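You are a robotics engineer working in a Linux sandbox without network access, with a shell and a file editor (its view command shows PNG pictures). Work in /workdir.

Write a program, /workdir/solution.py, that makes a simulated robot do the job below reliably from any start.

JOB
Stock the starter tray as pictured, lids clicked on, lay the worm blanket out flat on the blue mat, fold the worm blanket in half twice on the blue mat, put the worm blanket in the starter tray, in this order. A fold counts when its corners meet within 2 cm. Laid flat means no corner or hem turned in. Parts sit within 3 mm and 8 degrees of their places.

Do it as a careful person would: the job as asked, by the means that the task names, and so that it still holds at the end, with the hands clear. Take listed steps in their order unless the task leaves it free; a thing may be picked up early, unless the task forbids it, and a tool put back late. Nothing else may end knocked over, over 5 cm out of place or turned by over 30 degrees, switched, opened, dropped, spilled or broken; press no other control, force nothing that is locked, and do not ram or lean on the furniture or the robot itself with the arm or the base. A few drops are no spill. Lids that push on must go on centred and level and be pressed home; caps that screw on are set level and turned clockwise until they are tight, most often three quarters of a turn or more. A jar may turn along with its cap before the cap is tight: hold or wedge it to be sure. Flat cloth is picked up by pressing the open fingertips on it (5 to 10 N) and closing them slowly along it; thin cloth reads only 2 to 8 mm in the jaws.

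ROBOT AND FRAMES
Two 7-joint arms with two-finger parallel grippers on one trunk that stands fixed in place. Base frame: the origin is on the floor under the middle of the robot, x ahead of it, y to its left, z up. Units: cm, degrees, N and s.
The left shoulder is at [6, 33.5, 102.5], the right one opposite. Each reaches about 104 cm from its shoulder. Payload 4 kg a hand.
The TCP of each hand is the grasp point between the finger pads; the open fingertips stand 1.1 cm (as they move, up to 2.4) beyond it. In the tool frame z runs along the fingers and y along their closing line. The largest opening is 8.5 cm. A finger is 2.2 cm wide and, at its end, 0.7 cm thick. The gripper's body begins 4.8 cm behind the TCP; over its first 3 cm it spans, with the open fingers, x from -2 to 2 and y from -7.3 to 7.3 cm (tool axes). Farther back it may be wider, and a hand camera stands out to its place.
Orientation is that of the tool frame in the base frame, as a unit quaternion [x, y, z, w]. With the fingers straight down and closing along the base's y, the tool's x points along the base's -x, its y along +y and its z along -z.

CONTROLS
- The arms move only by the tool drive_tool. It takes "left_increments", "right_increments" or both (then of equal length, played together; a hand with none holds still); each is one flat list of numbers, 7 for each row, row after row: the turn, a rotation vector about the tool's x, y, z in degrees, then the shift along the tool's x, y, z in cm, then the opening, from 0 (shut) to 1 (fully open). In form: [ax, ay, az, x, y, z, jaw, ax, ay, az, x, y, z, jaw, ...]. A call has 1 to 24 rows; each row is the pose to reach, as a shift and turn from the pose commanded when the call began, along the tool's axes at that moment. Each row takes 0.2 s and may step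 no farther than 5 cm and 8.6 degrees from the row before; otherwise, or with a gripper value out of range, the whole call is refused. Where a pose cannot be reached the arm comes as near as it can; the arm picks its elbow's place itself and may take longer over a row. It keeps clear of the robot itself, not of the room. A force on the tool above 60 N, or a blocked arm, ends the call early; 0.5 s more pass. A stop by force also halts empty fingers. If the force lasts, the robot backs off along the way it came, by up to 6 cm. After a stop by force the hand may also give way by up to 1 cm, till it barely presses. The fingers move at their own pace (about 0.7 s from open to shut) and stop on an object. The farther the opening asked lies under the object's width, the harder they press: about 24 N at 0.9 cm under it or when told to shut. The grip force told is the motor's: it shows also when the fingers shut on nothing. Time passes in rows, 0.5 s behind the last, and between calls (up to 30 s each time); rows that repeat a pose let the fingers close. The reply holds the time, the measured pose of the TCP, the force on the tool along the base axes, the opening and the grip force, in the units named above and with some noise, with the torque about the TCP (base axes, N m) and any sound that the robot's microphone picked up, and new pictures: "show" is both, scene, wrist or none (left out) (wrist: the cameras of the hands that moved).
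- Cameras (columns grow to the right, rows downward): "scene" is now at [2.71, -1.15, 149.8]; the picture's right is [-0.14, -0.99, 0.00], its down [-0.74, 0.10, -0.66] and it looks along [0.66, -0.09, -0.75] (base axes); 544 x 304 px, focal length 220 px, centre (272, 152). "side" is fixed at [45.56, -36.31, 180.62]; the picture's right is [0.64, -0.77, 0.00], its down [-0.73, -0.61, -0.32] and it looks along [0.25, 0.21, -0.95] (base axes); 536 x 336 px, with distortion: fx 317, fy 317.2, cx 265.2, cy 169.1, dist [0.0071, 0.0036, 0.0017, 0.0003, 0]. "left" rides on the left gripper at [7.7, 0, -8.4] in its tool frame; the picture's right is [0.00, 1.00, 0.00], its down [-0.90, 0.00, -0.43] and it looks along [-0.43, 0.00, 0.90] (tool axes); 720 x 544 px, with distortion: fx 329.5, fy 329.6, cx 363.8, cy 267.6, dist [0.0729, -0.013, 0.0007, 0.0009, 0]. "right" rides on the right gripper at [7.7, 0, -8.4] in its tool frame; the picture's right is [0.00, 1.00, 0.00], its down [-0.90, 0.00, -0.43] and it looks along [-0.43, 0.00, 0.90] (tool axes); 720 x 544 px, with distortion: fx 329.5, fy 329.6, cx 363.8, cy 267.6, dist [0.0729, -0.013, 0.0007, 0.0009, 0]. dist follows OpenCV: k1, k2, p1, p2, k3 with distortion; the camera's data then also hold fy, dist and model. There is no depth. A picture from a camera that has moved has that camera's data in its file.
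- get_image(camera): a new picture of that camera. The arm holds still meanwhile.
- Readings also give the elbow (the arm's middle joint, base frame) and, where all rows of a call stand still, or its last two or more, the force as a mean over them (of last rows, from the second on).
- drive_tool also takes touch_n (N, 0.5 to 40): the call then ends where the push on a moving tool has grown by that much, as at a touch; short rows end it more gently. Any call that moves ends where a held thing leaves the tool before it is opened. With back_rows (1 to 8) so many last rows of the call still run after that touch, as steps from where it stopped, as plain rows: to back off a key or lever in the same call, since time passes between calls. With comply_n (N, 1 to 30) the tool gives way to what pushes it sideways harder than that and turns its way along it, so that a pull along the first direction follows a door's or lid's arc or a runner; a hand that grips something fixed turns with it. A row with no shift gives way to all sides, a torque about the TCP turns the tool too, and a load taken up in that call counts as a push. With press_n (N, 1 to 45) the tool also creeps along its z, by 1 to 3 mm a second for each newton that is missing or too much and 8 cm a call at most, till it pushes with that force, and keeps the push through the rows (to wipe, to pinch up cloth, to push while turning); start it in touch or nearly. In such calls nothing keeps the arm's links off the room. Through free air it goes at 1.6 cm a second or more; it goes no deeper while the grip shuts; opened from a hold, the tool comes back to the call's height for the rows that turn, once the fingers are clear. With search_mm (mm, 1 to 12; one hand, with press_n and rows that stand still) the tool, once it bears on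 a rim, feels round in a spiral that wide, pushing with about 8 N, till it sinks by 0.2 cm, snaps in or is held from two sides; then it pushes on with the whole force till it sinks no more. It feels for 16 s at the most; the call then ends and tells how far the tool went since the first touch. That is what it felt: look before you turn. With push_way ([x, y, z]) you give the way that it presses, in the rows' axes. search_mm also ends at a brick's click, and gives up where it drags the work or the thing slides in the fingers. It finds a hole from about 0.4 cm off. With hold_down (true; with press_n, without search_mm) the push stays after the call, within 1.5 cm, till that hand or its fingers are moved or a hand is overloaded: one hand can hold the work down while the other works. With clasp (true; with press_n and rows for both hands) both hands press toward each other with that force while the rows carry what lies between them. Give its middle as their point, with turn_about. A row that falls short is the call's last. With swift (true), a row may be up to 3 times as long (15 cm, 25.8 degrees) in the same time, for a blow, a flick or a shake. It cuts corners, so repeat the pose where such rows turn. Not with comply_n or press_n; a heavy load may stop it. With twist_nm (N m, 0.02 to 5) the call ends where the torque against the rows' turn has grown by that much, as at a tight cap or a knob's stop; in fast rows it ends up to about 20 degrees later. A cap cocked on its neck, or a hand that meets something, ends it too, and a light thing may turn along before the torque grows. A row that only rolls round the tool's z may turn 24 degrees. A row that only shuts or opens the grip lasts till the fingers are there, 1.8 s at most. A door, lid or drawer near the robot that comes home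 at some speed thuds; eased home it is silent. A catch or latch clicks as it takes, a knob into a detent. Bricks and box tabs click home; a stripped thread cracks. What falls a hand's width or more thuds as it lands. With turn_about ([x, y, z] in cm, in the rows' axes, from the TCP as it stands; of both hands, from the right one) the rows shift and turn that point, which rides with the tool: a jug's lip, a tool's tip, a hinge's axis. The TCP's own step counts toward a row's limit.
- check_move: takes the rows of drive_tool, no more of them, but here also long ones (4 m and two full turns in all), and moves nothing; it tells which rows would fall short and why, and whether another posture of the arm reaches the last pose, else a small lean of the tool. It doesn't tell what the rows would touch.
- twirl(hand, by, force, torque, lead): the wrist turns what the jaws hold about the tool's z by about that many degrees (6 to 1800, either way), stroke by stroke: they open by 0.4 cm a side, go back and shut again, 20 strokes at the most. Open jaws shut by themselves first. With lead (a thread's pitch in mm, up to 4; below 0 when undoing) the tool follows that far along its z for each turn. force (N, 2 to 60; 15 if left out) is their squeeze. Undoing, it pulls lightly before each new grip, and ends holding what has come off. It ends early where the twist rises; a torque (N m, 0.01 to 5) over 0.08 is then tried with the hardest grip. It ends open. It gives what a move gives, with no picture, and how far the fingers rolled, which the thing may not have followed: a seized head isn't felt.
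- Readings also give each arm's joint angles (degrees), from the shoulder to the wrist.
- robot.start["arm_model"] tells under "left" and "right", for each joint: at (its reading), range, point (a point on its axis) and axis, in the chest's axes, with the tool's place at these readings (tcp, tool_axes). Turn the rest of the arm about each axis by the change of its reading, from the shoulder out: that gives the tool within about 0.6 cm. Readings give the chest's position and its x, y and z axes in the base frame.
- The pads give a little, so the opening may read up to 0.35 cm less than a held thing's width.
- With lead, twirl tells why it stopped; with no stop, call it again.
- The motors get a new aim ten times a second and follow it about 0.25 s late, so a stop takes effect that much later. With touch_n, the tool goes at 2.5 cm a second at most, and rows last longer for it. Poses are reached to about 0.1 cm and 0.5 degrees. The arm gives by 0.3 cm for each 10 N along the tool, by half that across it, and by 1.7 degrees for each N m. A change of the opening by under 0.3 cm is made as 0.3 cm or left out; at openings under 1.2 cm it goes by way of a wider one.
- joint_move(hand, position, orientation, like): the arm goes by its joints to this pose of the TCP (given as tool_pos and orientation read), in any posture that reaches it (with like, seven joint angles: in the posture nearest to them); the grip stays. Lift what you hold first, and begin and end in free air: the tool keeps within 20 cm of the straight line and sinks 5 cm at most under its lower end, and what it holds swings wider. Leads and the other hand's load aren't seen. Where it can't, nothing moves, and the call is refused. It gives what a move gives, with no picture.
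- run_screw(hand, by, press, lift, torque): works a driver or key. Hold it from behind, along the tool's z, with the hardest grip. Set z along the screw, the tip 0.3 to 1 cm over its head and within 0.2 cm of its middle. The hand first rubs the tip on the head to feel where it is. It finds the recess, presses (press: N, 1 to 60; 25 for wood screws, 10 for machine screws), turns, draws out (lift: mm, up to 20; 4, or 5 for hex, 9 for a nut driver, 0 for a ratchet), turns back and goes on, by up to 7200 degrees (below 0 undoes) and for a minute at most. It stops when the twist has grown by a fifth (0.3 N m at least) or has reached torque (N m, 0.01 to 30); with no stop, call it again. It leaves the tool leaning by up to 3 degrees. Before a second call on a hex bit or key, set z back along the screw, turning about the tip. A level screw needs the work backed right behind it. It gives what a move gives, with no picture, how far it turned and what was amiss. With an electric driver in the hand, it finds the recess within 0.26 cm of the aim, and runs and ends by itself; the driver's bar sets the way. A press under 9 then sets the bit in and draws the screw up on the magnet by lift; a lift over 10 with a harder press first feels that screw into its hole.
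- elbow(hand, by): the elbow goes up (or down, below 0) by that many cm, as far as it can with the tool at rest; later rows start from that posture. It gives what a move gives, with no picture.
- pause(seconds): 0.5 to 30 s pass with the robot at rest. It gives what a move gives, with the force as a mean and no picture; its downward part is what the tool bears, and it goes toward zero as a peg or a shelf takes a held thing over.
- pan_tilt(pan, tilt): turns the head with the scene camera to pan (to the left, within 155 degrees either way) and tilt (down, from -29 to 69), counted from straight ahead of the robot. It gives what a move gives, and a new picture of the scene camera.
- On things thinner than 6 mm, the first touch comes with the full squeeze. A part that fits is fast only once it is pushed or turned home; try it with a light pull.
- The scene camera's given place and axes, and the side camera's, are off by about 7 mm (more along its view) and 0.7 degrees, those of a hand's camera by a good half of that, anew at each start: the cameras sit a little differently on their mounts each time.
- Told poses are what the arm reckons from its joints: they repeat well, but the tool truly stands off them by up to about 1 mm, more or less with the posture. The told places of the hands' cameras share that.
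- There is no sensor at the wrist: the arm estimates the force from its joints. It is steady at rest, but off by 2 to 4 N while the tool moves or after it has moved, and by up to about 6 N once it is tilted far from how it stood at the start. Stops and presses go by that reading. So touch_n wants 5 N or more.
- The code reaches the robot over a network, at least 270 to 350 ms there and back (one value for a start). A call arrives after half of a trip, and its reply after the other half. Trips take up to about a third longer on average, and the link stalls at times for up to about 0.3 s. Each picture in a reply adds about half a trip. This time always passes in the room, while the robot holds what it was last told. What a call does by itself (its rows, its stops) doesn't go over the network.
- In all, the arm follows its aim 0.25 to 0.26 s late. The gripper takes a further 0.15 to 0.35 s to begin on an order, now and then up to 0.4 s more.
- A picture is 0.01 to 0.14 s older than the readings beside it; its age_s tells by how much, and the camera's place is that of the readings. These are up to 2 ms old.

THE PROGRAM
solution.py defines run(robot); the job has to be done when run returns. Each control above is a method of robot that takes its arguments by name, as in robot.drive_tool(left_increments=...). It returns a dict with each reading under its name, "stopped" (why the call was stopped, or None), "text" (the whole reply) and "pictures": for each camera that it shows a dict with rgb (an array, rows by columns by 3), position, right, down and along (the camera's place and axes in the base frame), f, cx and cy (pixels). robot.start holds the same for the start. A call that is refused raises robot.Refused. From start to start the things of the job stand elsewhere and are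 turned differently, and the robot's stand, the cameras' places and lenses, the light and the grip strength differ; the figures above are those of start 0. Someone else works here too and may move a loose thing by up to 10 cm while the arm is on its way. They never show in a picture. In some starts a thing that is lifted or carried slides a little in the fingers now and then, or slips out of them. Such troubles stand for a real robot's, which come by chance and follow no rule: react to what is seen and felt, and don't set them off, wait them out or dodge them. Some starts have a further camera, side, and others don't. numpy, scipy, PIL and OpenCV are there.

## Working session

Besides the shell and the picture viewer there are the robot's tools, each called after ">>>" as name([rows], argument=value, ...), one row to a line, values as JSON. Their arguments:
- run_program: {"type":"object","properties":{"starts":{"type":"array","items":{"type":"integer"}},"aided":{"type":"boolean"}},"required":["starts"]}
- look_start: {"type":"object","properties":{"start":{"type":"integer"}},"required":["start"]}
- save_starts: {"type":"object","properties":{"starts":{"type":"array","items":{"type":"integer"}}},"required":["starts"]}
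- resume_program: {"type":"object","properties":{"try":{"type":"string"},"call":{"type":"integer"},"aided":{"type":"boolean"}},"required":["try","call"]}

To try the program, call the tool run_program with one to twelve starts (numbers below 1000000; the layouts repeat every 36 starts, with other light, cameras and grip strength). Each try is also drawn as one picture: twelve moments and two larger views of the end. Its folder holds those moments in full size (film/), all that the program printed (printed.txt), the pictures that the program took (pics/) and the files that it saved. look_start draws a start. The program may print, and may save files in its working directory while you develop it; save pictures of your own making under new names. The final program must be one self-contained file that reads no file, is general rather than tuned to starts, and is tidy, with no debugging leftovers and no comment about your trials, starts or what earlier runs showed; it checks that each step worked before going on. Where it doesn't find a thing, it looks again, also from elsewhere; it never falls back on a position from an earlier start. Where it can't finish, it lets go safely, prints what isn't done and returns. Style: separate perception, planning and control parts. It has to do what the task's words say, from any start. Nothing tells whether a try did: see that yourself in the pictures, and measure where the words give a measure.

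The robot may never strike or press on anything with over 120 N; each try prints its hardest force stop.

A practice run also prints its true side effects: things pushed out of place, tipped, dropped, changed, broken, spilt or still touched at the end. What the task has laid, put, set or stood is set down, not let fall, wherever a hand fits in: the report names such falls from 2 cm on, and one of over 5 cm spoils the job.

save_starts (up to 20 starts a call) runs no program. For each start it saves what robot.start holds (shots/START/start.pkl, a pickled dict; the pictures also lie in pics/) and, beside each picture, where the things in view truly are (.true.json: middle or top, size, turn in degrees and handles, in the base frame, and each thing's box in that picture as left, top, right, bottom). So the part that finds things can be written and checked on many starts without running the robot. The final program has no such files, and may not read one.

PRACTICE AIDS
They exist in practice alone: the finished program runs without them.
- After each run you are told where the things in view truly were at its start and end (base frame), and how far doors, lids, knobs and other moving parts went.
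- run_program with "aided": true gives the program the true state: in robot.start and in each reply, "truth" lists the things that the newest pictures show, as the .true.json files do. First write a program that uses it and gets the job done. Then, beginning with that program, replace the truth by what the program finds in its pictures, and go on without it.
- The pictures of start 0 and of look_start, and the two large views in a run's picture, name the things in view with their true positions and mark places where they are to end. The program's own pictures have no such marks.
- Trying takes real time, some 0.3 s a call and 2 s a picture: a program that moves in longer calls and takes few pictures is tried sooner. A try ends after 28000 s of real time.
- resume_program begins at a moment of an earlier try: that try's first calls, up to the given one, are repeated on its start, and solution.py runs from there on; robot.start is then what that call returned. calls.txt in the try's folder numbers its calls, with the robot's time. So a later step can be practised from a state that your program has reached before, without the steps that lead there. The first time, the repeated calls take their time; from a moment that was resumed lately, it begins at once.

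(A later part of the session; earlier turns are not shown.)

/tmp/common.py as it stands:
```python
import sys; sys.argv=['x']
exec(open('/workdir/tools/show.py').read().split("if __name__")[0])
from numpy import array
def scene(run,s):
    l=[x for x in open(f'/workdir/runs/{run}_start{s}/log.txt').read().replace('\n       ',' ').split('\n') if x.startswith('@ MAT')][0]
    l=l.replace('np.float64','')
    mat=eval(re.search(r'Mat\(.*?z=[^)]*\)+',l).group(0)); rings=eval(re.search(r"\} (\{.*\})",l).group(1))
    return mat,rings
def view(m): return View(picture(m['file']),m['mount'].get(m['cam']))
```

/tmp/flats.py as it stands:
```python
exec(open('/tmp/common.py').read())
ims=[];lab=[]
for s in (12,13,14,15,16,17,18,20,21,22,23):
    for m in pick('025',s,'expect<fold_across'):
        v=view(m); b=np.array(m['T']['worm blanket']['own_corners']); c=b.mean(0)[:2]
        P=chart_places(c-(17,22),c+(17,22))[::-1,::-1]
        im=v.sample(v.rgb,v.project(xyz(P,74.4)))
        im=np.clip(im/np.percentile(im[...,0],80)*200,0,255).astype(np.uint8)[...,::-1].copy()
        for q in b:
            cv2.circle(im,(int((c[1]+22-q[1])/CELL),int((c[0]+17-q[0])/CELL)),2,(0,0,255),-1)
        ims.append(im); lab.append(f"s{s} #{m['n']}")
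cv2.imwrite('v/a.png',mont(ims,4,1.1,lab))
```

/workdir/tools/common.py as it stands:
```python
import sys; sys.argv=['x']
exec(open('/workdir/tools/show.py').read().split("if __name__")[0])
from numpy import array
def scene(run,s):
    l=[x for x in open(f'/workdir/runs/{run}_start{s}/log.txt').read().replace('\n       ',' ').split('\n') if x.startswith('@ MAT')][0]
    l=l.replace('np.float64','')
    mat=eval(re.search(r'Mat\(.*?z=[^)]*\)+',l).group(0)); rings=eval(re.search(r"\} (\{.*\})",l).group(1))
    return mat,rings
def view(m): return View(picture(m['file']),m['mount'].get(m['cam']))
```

View /workdir/v/a.png

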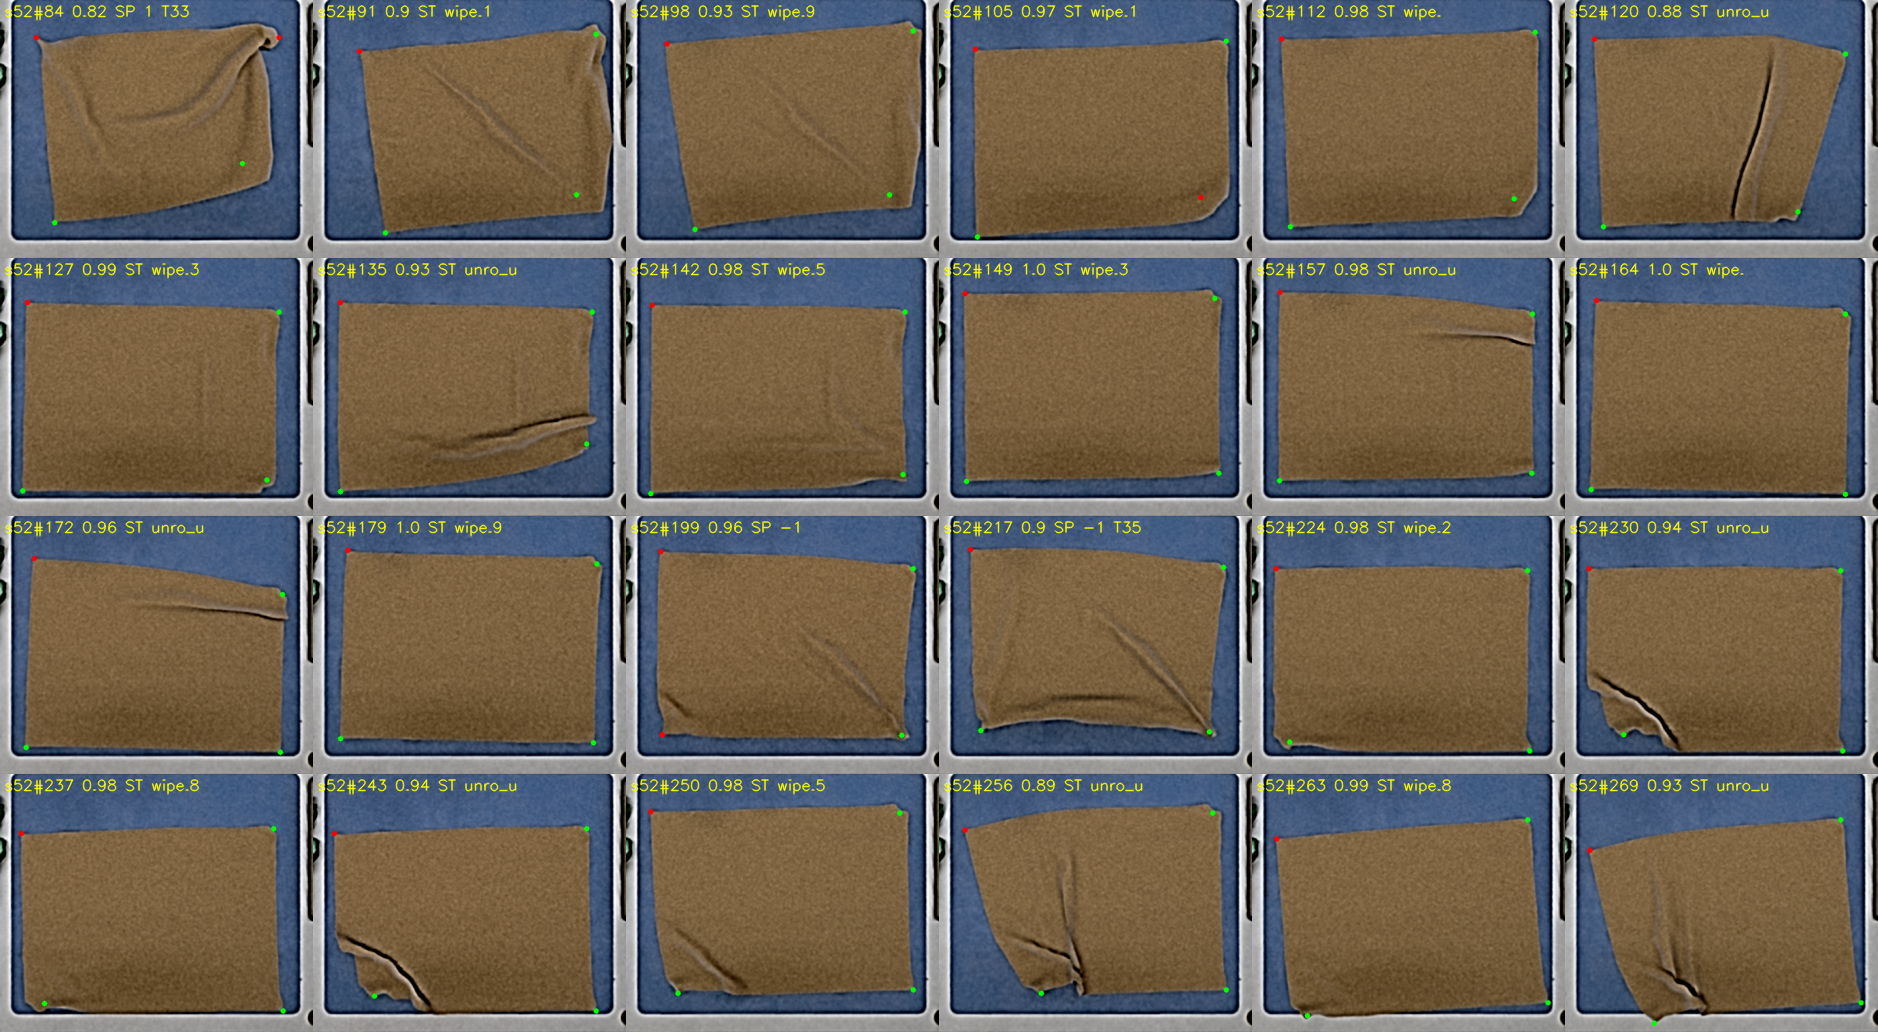

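```bash
cd /workdir; for s in 52 50 53 56 59; do echo == $s; grep -B1 '^@ SEEN' runs/031_start$s/log.txt | grep '^@ SEEN' | awk '$5>0.96' | sed -e 's/ at \[[^]]*\]//' -e 's/mis \[\([0-9.]*\),[^]]*\]/mis \1/' | cut -c8-190; done; python tools/flats.py 031 50,53,56,59 0.975 1.0 8 0.5 0 48
```

```text
== 52
t272 cover 0.973 len [27.2, 37.3, 26.1, 37.1] skew 1.9 gap [2.7, 3.6] mis 2.5 2 true [0.4, 0.1, 5.4, 0.3] tin [-0.3, -0.3, 2.8, -0.5] z [0.4, 0.0, 0.2, 0.0]
t290 cover 0.987 len [27.3, 36.3, 27.0, 37.7] skew 0.9 gap [2.4, 3.3] mis 2.2 2 true [0.2, 0.1, 4.1, 0.5] tin [-0.3, -0.3, 2.0, -0.3] z [0.4, 0.0, 0.0, 0.0]
t327 cover 0.991 len [27.4, 37.2, 27.1, 36.6] skew 0.1 gap [1.4, 1.7] mis 1.5 -1 true [0.3, 0.1, 2.4, 0.5] tin [-0.3, -0.3, 1.0, -0.5] z [0.4, 0.0, 0.0, 0.0]
t361 cover 0.970 len [27.4, 37.4, 26.1, 36.5] skew 0.2 gap [1.4, 2.6] mis 1.1 0 true [0.2, 0.1, 1.7, 0.8] tin [-0.3, -0.3, 0.4, -0.4] z [0.4, 0.0, 0.0, 0.0]
t379 cover 1.001 len [27.2, 37.2, 27.2, 37.4] skew 0.4 gap [1.2, 1.2] mis 1.1 1 true [0.3, 0.2, 0.6, 1.2] tin [-0.2, -0.3, -0.4, 0.4] z [0.4, 0.0, 0.0, 0.0]
t398 cover 0.968 len [27.7, 37.3, 25.7, 37.1] skew 0.4 gap [1.7, 2.5] mis 1.6 -0 true [0.1, 0.0, 0.6, 1.9] tin [-0.3, -0.3, -0.4, -0.3] z [0.3, 0.0, 0.0, 0.0]
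t414 cover 1.006 len [27.3, 37.4, 27.2, 37.4] skew 0.1 gap [1.4, 1.5] mis 1.2 -1 true [0.2, 0.2, 0.1, 1.0] tin [-0.3, -0.3, -0.3, 0.2] z [0.4, 0.0, 0.0, 0.0]
t433 cover 0.961 len [28.6, 37.4, 23.9, 37.5] skew 2.3 gap [1.3, 3.6] mis 3.3 -3 true [1.1, 0.2, 0.1, 0.8] tin [-0.3, -0.3, -0.3, -0.1] z [0.3, 0.0, 0.0, 0.0]
t452 cover 1.000 len [27.1, 37.1, 27.2, 37.4] skew 0.6 gap [1.1, 0.8] mis 1.1 -1 true [0.4, 0.1, 0.1, 1.0] tin [-0.3, -0.3, -0.3, 0.2] z [0.4, 0.0, 0.0, 0.0]
t556 cover 0.981 len [27.1, 37.1, 26.9, 37.3] skew 0.5 gap [1.6, 1.7] mis 1.5 0 true [0.1, 2.7, 0.5, 0.5] tin [-0.3, 0.8, -0.3, -0.3] z [0.4, 0.0, 0.0, 0.0]
t585 cover 0.984 len [26.7, 37.4, 27.2, 37.2] skew 0.1 gap [1.7, 1.9] mis 2.0 1 true [0.1, 3.3, 0.5, 0.5] tin [-0.3, 1.1, -0.3, -0.3] z [0.4, 0.0, 0.0, 0.0]
t617 cover 0.983 len [27.3, 36.7, 27.0, 37.7] skew 0.2 gap [2.8, 3.1] mis 2.7 2 true [0.2, 2.7, 0.5, 1.6] tin [-0.3, -0.2, -0.4, 0.5] z [0.5, 0.1, 0.0, 0.0]
t650 cover 0.989 len [26.8, 37.4, 27.1, 37.2] skew 0.4 gap [2.1, 2.0] mis 2.1 4 true [0.1, 2.6, 0.4, 0.2] tin [-0.3, 0.3, -0.3, -0.3] z [0.4, 0.0, 0.0, 0.0]
t683 cover 0.993 len [27.3, 36.7, 27.3, 37.6] skew 0.6 gap [1.9, 2.3] mis 1.9 4 true [0.2, 1.9, 0.4, 1.3] tin [-0.3, -0.2, -0.4, 0.4] z [0.3, 0.0, 0.0, 0.0]
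t714 cover 0.990 len [26.9, 37.4, 27.0, 37.1] skew 0.2 gap [1.9, 1.6] mis 1.8 5 true [0.1, 1.5, 0.4, 0.2] tin [-0.3, -0.4, -0.3, -0.4] z [0.4, -0.2, 0.0, 0.0]
t745 cover 0.991 len [27.2, 36.7, 27.2, 37.5] skew 0.1 gap [2.2, 2.5] mis 2.1 3 true [0.3, 1.9, 0.5, 1.2] tin [-0.3, -0.2, -0.4, 0.3] z [0.4, 0.0, 0.0, 0.0]
t814 cover 0.982 len [27.1, 37.6, 27.1, 36.8] skew 1.1 gap [2.2, 1.7] mis 2.1 2 true [0.1, 3.0, 0.3, 0.2] tin [-0.4, 0.8, -0.4, -0.3] z [0.0, 0.0, 0.0, 0.0]
t845 cover 0.974 len [26.9, 37.4, 27.2, 36.0] skew 0.0 gap [1.5, 1.8] mis 1.5 2 true [1.0, 2.7, 0.1, 0.3] tin [-0.5, 1.2, -0.3, -0.3] z [0.0, 0.0, 0.0, 0.0]
t876 cover 0.981 len [27.3, 36.4, 27.3, 37.6] skew 0.4 gap [3.1, 3.4] mis 2.8 2 true [0.3, 3.6, 0.3, 1.3] tin [-0.4, 0.6, -0.3, 0.4] z [0.0, 0.2, 0.0, 0.0]
t908 cover 0.977 len [26.7, 36.0, 27.3, 37.4] skew 0.4 gap [1.8, 2.0] mis 1.6 4 true [0.2, 2.3, 0.5, 0.4] tin [-0.4, 0.9, -0.4, -0.4] z [0.0, 0.0, 0.0, 0.0]
t940 cover 0.969 len [26.6, 36.5, 27.3, 37.6] skew 0.1 gap [2.7, 3.0] mis 2.4 4 true [0.1, 3.2, 0.2, 0.3] tin [-0.3, 0.7, -0.3, -0.3] z [0.0, 0.0, 0.0, 0.0]
t974 cover 0.978 len [27.3, 36.3, 27.3, 37.7] skew 0.2 gap [3.2, 3.9] mis 3.1 6 true [0.3, 3.2, 0.3, 1.2] tin [-0.4, 0.2, -0.4, 0.3] z [0.0, 0.0, -0.1, 0.0]
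t1005 cover 0.965 len [27.3, 35.2, 27.1, 37.2] skew 0.4 gap [1.5, 2.4] mis 2.0 6 true [0.7, 2.1, 0.5, 0.6] tin [-0.4, 0.9, -0.4, -0.3] z [0.0, 0.0, -0.2, 0.0]
t1099 cover 0.997 len [27.3, 37.5, 27.3, 36.7] skew 0.1 gap [1.9, 1.6] mis 1.8 1 true [0.3, 2.0, 0.2, 0.6] tin [-0.4, 0.7, -0.3, -0.3] z [0.0, 0.0, 0.0, 0.0]
t1130 cover 0.987 len [27.0, 37.5, 27.0, 36.7] skew 0.3 gap [1.9, 1.8] mis 1.8 3 true [0.3, 2.6, 0.3, 0.4] tin [-0.5, 0.9, -0.3, -0.5] z [0.1, 0.0, 0.0, 0.0]
t1163 cover 0.988 len [27.1, 36.3, 27.3, 37.6] skew 0.2 gap [2.0, 2.6] mis 1.8 2 true [0.4, 2.3, 0.5, 1.1] tin [-0.4, 0.4, -0.4, 0.3] z [0.0, 0.0, 0.0, 0.0]
t1192 cover 0.990 len [26.8, 37.4, 27.1, 37.1] skew 0.6 gap [2.0, 1.5] mis 1.9 4 true [0.2, 2.4, 0.4, 0.3] tin [-0.3, 0.8, -0.3, -0.3] z [0.1, 0.0, 0.0, 0.0]
t1224 cover 0.990 len [27.1, 36.4, 27.3, 37.6] skew 0.1 gap [1.8, 2.1] mis 1.6 2 true [0.4, 2.0, 0.4, 1.4] tin [-0.4, 0.4, -0.4, 0.5] z [0.1, 0.0, 0.0, 0.0]
t1254 cover 1.003 len [27.1, 37.4, 27.5, 37.1] skew 0.3 gap [1.4, 1.3] mis 1.4 1 true [0.3, 2.0, 0.1, 0.9] tin [-0.4, 0.7, -0.3, 0.1] z [0.1, 0.0, 0.0, 0.0]
t1267 cover 0.961 len [27.4, 34.4, 27.4, 37.5] skew 2.6 gap [2.0, 4.2] mis 2.8 2 true [0.8, 1.6, 0.1, 0.9] tin [-0.5, 0.2, -0.3, 0.1] z [0.0, 0.0, 0.0, 0.0]
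t1283 cover 1.000 len [27.3, 37.4, 27.3, 37.0] skew 0.8 gap [1.6, 1.2] mis 1.4 2 true [0.2, 2.4, 0.2, 0.6] tin [-0.4, 0.8, -0.3, -0.3] z [0.1, 0.0, 0.0, 0.0]
t1354 cover 0.965 len [27.7, 36.6, 26.1, 37.3] skew 1.0 gap [2.3, 2.5] mis 1.8 0 true [0.2, 3.4, 0.8, 0.4] tin [-0.4, 1.0, 0.4, -0.4] z [0.0, 0.0, 0.1, 0.0]
== 50
t294 cover 0.978 len [26.5, 37.1, 27.1, 37.1] skew 2.0 gap [1.3, 1.3] mis 1.3 -2 true [1.6, 0.6, 0.9, 0.3] tin [0.5, -0.4, 0.4, -0.0] z [2.1, 0.7, 1.6, 0.8]
t311 cover 0.990 len [26.9, 37.0, 27.0, 37.4] skew 1.0 gap [1.1, 0.7] mis 1.1 -3 true [1.6, 0.5, 0.8, 0.5] tin [0.6, -0.4, 0.4, -0.2] z [1.2, 0.5, 1.6, 0.8]
t326 cover 0.984 len [26.8, 37.4, 26.5, 37.3] skew 1.4 gap [0.9, 1.1] mis 1.0 -7 true [1.7, 0.5, 0.8, 0.7] tin [0.8, -0.5, 0.3, -0.0] z [1.2, 0.5, 1.6, 0.7]
t343 cover 0.992 len [26.9, 37.1, 26.9, 37.4] skew 0.5 gap [1.4, 1.4] mis 1.3 -4 true [1.8, 0.5, 0.6, 0.2] tin [0.7, -0.4, 0.4, -0.0] z [1.2, 0.6, 1.6, 0.7]
t376 cover 0.996 len [27.2, 36.9, 27.0, 37.5] skew 0.6 gap [1.0, 0.7] mis 0.9 -1 true [1.3, 0.5, 0.8, 0.4] tin [0.4, -0.4, 0.4, -0.2] z [1.3, 0.6, 1.7, 0.6]
t389 cover 0.991 len [26.8, 37.5, 26.8, 37.2] skew 0.8 gap [0.6, 0.7] mis 0.6 -5 true [1.0, 0.6, 0.9, 0.7] tin [0.3, -0.4, 0.4, -0.3] z [1.0, 0.5, 1.7, 0.6]
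t790 cover 0.987 len [26.9, 37.2, 26.9, 37.2] skew 0.8 gap [1.2, 1.2] mis 1.1 -2 true [2.3, 0.4, 0.7, 0.5] tin [0.8, -0.2, 0.1, -0.3] z [0.8, 0.4, 1.4, 0.5]
t804 cover 0.974 len [26.8, 37.3, 26.0, 37.2] skew 1.1 gap [0.9, 1.4] mis 1.2 -7 true [2.0, 0.4, 0.6, 1.1] tin [0.9, -0.2, 0.1, -0.2] z [0.8, 0.4, 1.3, 0.5]
t822 cover 0.995 len [27.2, 37.5, 26.8, 37.3] skew 0.3 gap [1.5, 1.5] mis 1.4 -4 true [2.4, 0.1, 0.2, 0.2] tin [0.8, -0.2, 0.1, -0.2] z [0.8, 0.5, 0.8, 0.5]
t854 cover 0.999 len [27.0, 37.4, 27.2, 37.2] skew 0.2 gap [0.9, 1.2] mis 0.9 -1 true [1.8, 0.2, 0.6, 0.4] tin [0.6, -0.3, 0.1, -0.2] z [1.0, 0.4, 1.4, 0.4]
t868 cover 0.985 len [27.2, 37.4, 27.0, 37.3] skew 0.6 gap [0.9, 1.0] mis 1.0 -5 true [1.9, 0.3, 0.6, 0.5] tin [0.8, -0.3, 0.1, -0.2] z [0.9, 0.4, 1.3, 0.5]
t883 cover 1.002 len [27.1, 37.4, 27.1, 37.4] skew 0.2 gap [1.3, 1.3] mis 1.2 -2 true [2.0, 0.1, 0.4, 0.2] tin [0.8, -0.2, 0.1, -0.2] z [0.9, 0.4, 1.4, 0.4]
t917 cover 1.001 len [27.1, 37.4, 27.2, 37.3] skew 0.2 gap [1.1, 1.2] mis 1.0 -1 true [1.8, 0.3, 0.8, 0.5] tin [0.6, -0.3, 0.2, -0.3] z [0.9, 0.4, 1.5, 0.4]
t931 cover 0.986 len [27.0, 37.5, 26.3, 37.3] skew 0.8 gap [0.8, 0.9] mis 0.9 -5 true [1.6, 0.3, 0.7, 1.1] tin [0.7, -0.3, 0.1, -0.2] z [0.9, 0.4, 1.4, 0.4]
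t948 cover 0.998 len [27.2, 37.4, 26.8, 37.4] skew 0.0 gap [1.3, 1.3] mis 1.2 -2 true [1.9, 0.1, 0.3, 0.2] tin [0.7, -0.3, 0.1, -0.3] z [0.9, 0.5, 0.8, 0.4]
== 53
t250 cover 0.987 len [27.4, 36.7, 27.2, 36.6] skew 1.5 gap [0.8, 1.6] mis 0.8 0 true [0.1, 1.0, 0.5, 1.6] tin [-0.1, 0.3, -0.0, 0.1] z [0.6, 1.0, 0.9, 0.0]
t266 cover 0.994 len [27.3, 37.6, 26.9, 36.8] skew 0.7 gap [1.1, 0.6] mis 1.0 -0 true [0.2, 1.5, 0.3, 0.4] tin [-0.1, 0.7, -0.4, -0.4] z [0.6, 1.3, 0.0, 0.0]
t279 cover 0.995 len [27.3, 37.3, 26.8, 37.2] skew 1.0 gap [0.6, 0.7] mis 0.6 4 true [0.2, 1.2, 0.6, 0.2] tin [-0.2, 0.4, -0.4, -0.3] z [0.6, 1.1, 0.1, 0.0]
t297 cover 1.002 len [27.3, 37.2, 27.3, 37.3] skew 0.1 gap [0.8, 0.8] mis 0.8 2 true [0.3, 1.1, 0.1, 0.4] tin [-0.2, 0.4, -0.3, -0.5] z [0.6, 1.1, 0.1, 0.0]
t310 cover 0.984 len [26.8, 36.9, 27.3, 37.4] skew 0.3 gap [1.8, 2.1] mis 2.3 2 true [0.3, 2.3, 0.2, 0.4] tin [-0.2, 0.4, -0.3, -0.5] z [0.6, 1.1, 0.1, 0.0]
t325 cover 1.003 len [27.1, 37.5, 27.3, 37.1] skew 0.3 gap [0.9, 1.1] mis 0.8 2 true [0.1, 1.2, 0.2, 0.2] tin [-0.1, 0.4, -0.3, -0.4] z [0.6, 1.1, 0.1, 0.0]
t338 cover 1.001 len [27.1, 37.4, 27.1, 37.5] skew 0.5 gap [0.7, 0.6] mis 0.8 5 true [0.2, 1.0, 0.5, 0.4] tin [-0.2, 0.4, -0.2, -0.3] z [0.6, 1.1, 0.1, 0.0]
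t355 cover 1.010 len [27.3, 37.2, 27.5, 37.4] skew 0.0 gap [0.9, 0.7] mis 0.7 2 true [0.2, 1.0, 0.1, 0.2] tin [-0.1, 0.3, -0.2, -0.3] z [0.5, 1.1, 0.2, 0.0]
t924 cover 1.011 len [27.2, 37.5, 27.3, 37.1] skew 0.8 gap [0.9, 1.0] mis 1.8 -0 true [0.3, 0.2, 0.7, 1.3] tin [-0.2, -0.2, -0.0, 0.4] z [0.4, 0.3, 0.0, 2.0]
t942 cover 0.986 len [27.2, 35.1, 27.5, 38.5] skew 3.6 gap [1.2, 2.6] mis 2.1 -0 true [0.2, 0.1, 0.8, 2.7] tin [-0.2, -0.2, -0.1, 0.4] z [0.4, 0.3, 0.0, 2.0]
t957 cover 1.004 len [27.0, 37.2, 27.3, 37.2] skew 0.6 gap [0.8, 0.8] mis 2.3 -1 true [0.2, 0.3, 0.7, 1.3] tin [-0.2, -0.3, -0.1, 0.9] z [0.4, 0.3, 0.0, 2.1]
t974 cover 0.984 len [27.0, 36.9, 27.2, 37.2] skew 1.1 gap [2.2, 2.7] mis 2.3 -1 true [0.3, 0.3, 2.8, 1.4] tin [-0.2, -0.3, 0.4, 0.9] z [0.4, 0.3, 0.0, 2.1]
t989 cover 1.004 len [27.1, 37.5, 27.1, 37.1] skew 0.5 gap [1.0, 0.9] mis 2.3 -0 true [0.3, 0.3, 0.7, 1.3] tin [-0.2, -0.2, -0.2, 0.9] z [0.4, 0.4, 0.0, 2.1]
t1006 cover 0.970 len [27.2, 36.8, 26.7, 37.3] skew 1.2 gap [2.8, 3.4] mis 2.8 3 true [0.3, 0.2, 3.1, 1.4] tin [-0.2, -0.2, -0.2, 0.8] z [0.4, 0.4, 0.0, 2.1]
t1022 cover 0.996 len [27.3, 36.8, 26.8, 37.4] skew 0.8 gap [1.0, 1.2] mis 2.3 1 true [0.2, 0.3, 0.6, 1.4] tin [-0.2, -0.3, -0.1, 0.8] z [0.4, 0.2, 0.0, 2.1]
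t1039 cover 0.970 len [27.4, 36.6, 26.4, 37.4] skew 1.2 gap [2.9, 3.7] mis 2.9 3 true [0.2, 0.2, 3.3, 1.4] tin [-0.3, -0.3, -0.3, 0.8] z [0.4, 0.3, 0.0, 2.1]
== 56
t338 cover 1.004 len [27.2, 37.2, 27.4, 37.3] skew 1.0 gap [0.8, 0.9] mis 0.8 1 true [0.3, 1.3, 0.0, 0.4] tin [0.0, 0.6, -0.0, -0.3] z [0.8, 1.5, 0.4, 0.5]
t351 cover 0.979 len [27.2, 35.1, 27.4, 37.7] skew 3.0 gap [0.8, 3.1] mis 2.1 1 true [0.4, 1.3, 0.0, 0.4] tin [0.0, 0.3, -0.2, -0.2] z [0.8, 1.4, 0.4, 0.5]
t367 cover 1.005 len [27.3, 37.5, 27.5, 36.8] skew 0.5 gap [0.3, 0.3] mis 0.4 0 true [0.2, 0.8, 0.2, 0.3] tin [0.0, 0.5, -0.2, -0.2] z [0.8, 1.6, 0.1, 0.5]
t842 cover 0.976 len [27.1, 37.8, 27.3, 35.7] skew 0.2 gap [1.1, 1.5] mis 1.5 2 true [0.2, 0.4, 0.1, 1.1] tin [-0.3, -0.4, -0.4, 0.3] z [0.0, 0.0, 0.0, 0.0]
t858 cover 0.985 len [27.2, 37.4, 27.2, 36.0] skew 1.0 gap [0.6, 1.1] mis 1.2 1 true [0.4, 0.2, 0.1, 1.4] tin [-0.3, -0.4, -0.4, 1.0] z [0.0, 0.0, 0.0, 0.0]
t878 cover 0.961 len [27.4, 37.4, 27.1, 35.7] skew 0.6 gap [1.7, 2.7] mis 1.9 1 true [0.2, 0.2, 0.7, 1.8] tin [-0.3, -0.3, -0.3, 0.8] z [0.0, 0.0, 0.0, 0.0]
t894 cover 0.984 len [27.2, 37.6, 27.5, 35.5] skew 1.2 gap [0.9, 1.6] mis 1.7 0 true [0.2, 0.3, 0.1, 1.2] tin [-0.3, -0.4, -0.3, 0.9] z [0.0, 0.0, 0.0, 0.0]
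t912 cover 0.989 len [27.3, 37.3, 27.3, 36.0] skew 0.7 gap [0.5, 1.2] mis 1.2 0 true [0.2, 0.1, 0.2, 1.7] tin [-0.4, -0.4, -0.3, 1.1] z [0.0, 0.0, 0.0, 0.0]
t932 cover 0.975 len [27.3, 37.3, 27.3, 36.4] skew 0.4 gap [2.7, 3.3] mis 2.3 0 true [0.3, 0.1, 0.1, 4.5] tin [-0.3, -0.3, -0.3, 1.4] z [0.0, 0.0, 0.0, 0.2]
t951 cover 0.987 len [27.2, 37.5, 27.2, 36.0] skew 0.8 gap [1.6, 1.6] mis 1.5 0 true [0.3, 0.1, 0.2, 2.6] tin [-0.4, -0.3, -0.3, 1.0] z [0.0, 0.0, 0.0, 0.1]
t967 cover 0.994 len [27.2, 37.7, 27.3, 36.6] skew 0.2 gap [1.5, 1.4] mis 1.3 -0 true [0.3, 0.2, 0.1, 2.5] tin [-0.4, -0.3, -0.3, 1.1] z [0.0, 0.0, 0.0, 0.0]
t1005 cover 0.994 len [27.1, 37.4, 27.0, 37.3] skew 0.2 gap [1.7, 1.7] mis 1.2 -1 true [0.2, 0.1, 0.0, 3.3] tin [-0.4, -0.4, -0.3, 1.1] z [0.0, 0.0, 0.0, 0.0]
t1044 cover 0.991 len [27.2, 37.2, 27.3, 36.6] skew 0.2 gap [1.2, 1.3] mis 1.1 -2 true [0.3, 0.2, 0.2, 2.8] tin [-0.4, -0.4, -0.3, 1.2] z [0.0, 0.0, 0.0, 0.0]
t1128 cover 0.992 len [27.2, 37.7, 27.6, 36.0] skew 0.1 gap [1.2, 1.7] mis 1.2 -1 true [0.1, 0.4, 0.3, 2.4] tin [-0.3, -0.4, -0.3, 1.0] z [0.0, 0.0, 0.5, 0.0]
t1145 cover 0.992 len [27.1, 37.2, 27.2, 36.8] skew 0.1 gap [1.2, 1.2] mis 1.1 -0 true [0.2, 0.3, 0.2, 2.7] tin [-0.4, -0.3, -0.0, 1.2] z [0.0, 0.0, 0.5, 0.0]
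== 59
t243 cover 0.987 len [27.0, 37.5, 27.0, 36.6] skew 1.2 gap [0.6, 1.1] mis 0.6 3 true [0.6, 0.4, 0.3, 0.5] tin [-0.4, -0.3, -0.4, -0.2] z [0.1, 0.0, 0.0, 0.5]
t576 cover 0.996 len [27.1, 36.7, 27.4, 37.3] skew 0.1 gap [0.7, 0.6] mis 0.6 0 true [0.3, 0.4, 0.1, 0.2] tin [-0.4, -0.4, -0.2, -0.2] z [0.0, 0.0, 0.5, 0.6]
t942 cover 0.984 len [26.8, 37.3, 27.1, 36.8] skew 0.3 gap [1.6, 1.5] mis 1.7 -2 true [0.6, 2.4, 0.4, 0.2] tin [-0.3, 1.0, -0.2, -0.3] z [0.0, 0.0, 0.4, 0.4]
t972 cover 0.993 len [27.0, 37.5, 27.0, 37.0] skew 0.2 gap [1.9, 1.7] mis 1.8 1 true [0.3, 2.2, 0.2, 0.2] tin [-0.4, 0.7, -0.1, -0.3] z [0.0, 0.0, 0.5, 0.4]
t1004 cover 0.981 len [27.0, 35.9, 27.3, 37.6] skew 1.2 gap [2.0, 3.1] mis 1.9 0 true [0.3, 1.9, 0.3, 0.4] tin [-0.5, 0.1, -0.3, -0.3] z [0.0, 0.0, 0.3, 0.4]
t1020 cover 0.998 len [27.2, 37.4, 27.2, 37.1] skew 0.1 gap [1.7, 1.5] mis 1.7 0 true [0.2, 2.3, 0.1, 0.3] tin [-0.4, 0.7, -0.2, -0.2] z [0.0, 0.0, 0.4, 0.4]
t1049 cover 0.993 len [27.1, 37.1, 27.1, 37.2] skew 0.5 gap [1.9, 2.1] mis 1.8 2 true [0.1, 2.6, 0.1, 0.3] tin [-0.4, 1.0, 0.1, -0.3] z [0.0, 0.0, 0.8, 0.4]
t1080 cover 0.988 len [27.2, 36.1, 27.3, 37.7] skew 1.2 gap [1.6, 2.5] mis 1.5 2 true [0.2, 1.6, 0.1, 0.3] tin [-0.4, 0.1, 0.0, -0.2] z [0.0, 0.0, 0.6, 0.4]
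t1096 cover 1.000 len [27.2, 37.2, 27.2, 37.2] skew 0.4 gap [1.5, 1.3] mis 1.4 1 true [0.1, 2.2, 0.1, 0.3] tin [-0.4, 0.8, -0.3, -0.3] z [0.0, 0.0, 0.2, 0.4]
t1126 cover 1.000 len [27.3, 37.3, 27.3, 37.1] skew 0.2 gap [2.0, 1.9] mis 2.0 2 true [0.3, 2.7, 0.1, 0.3] tin [-0.4, 1.1, -0.2, -0.3] z [0.0, 0.0, 0.4, 0.4]
42
```

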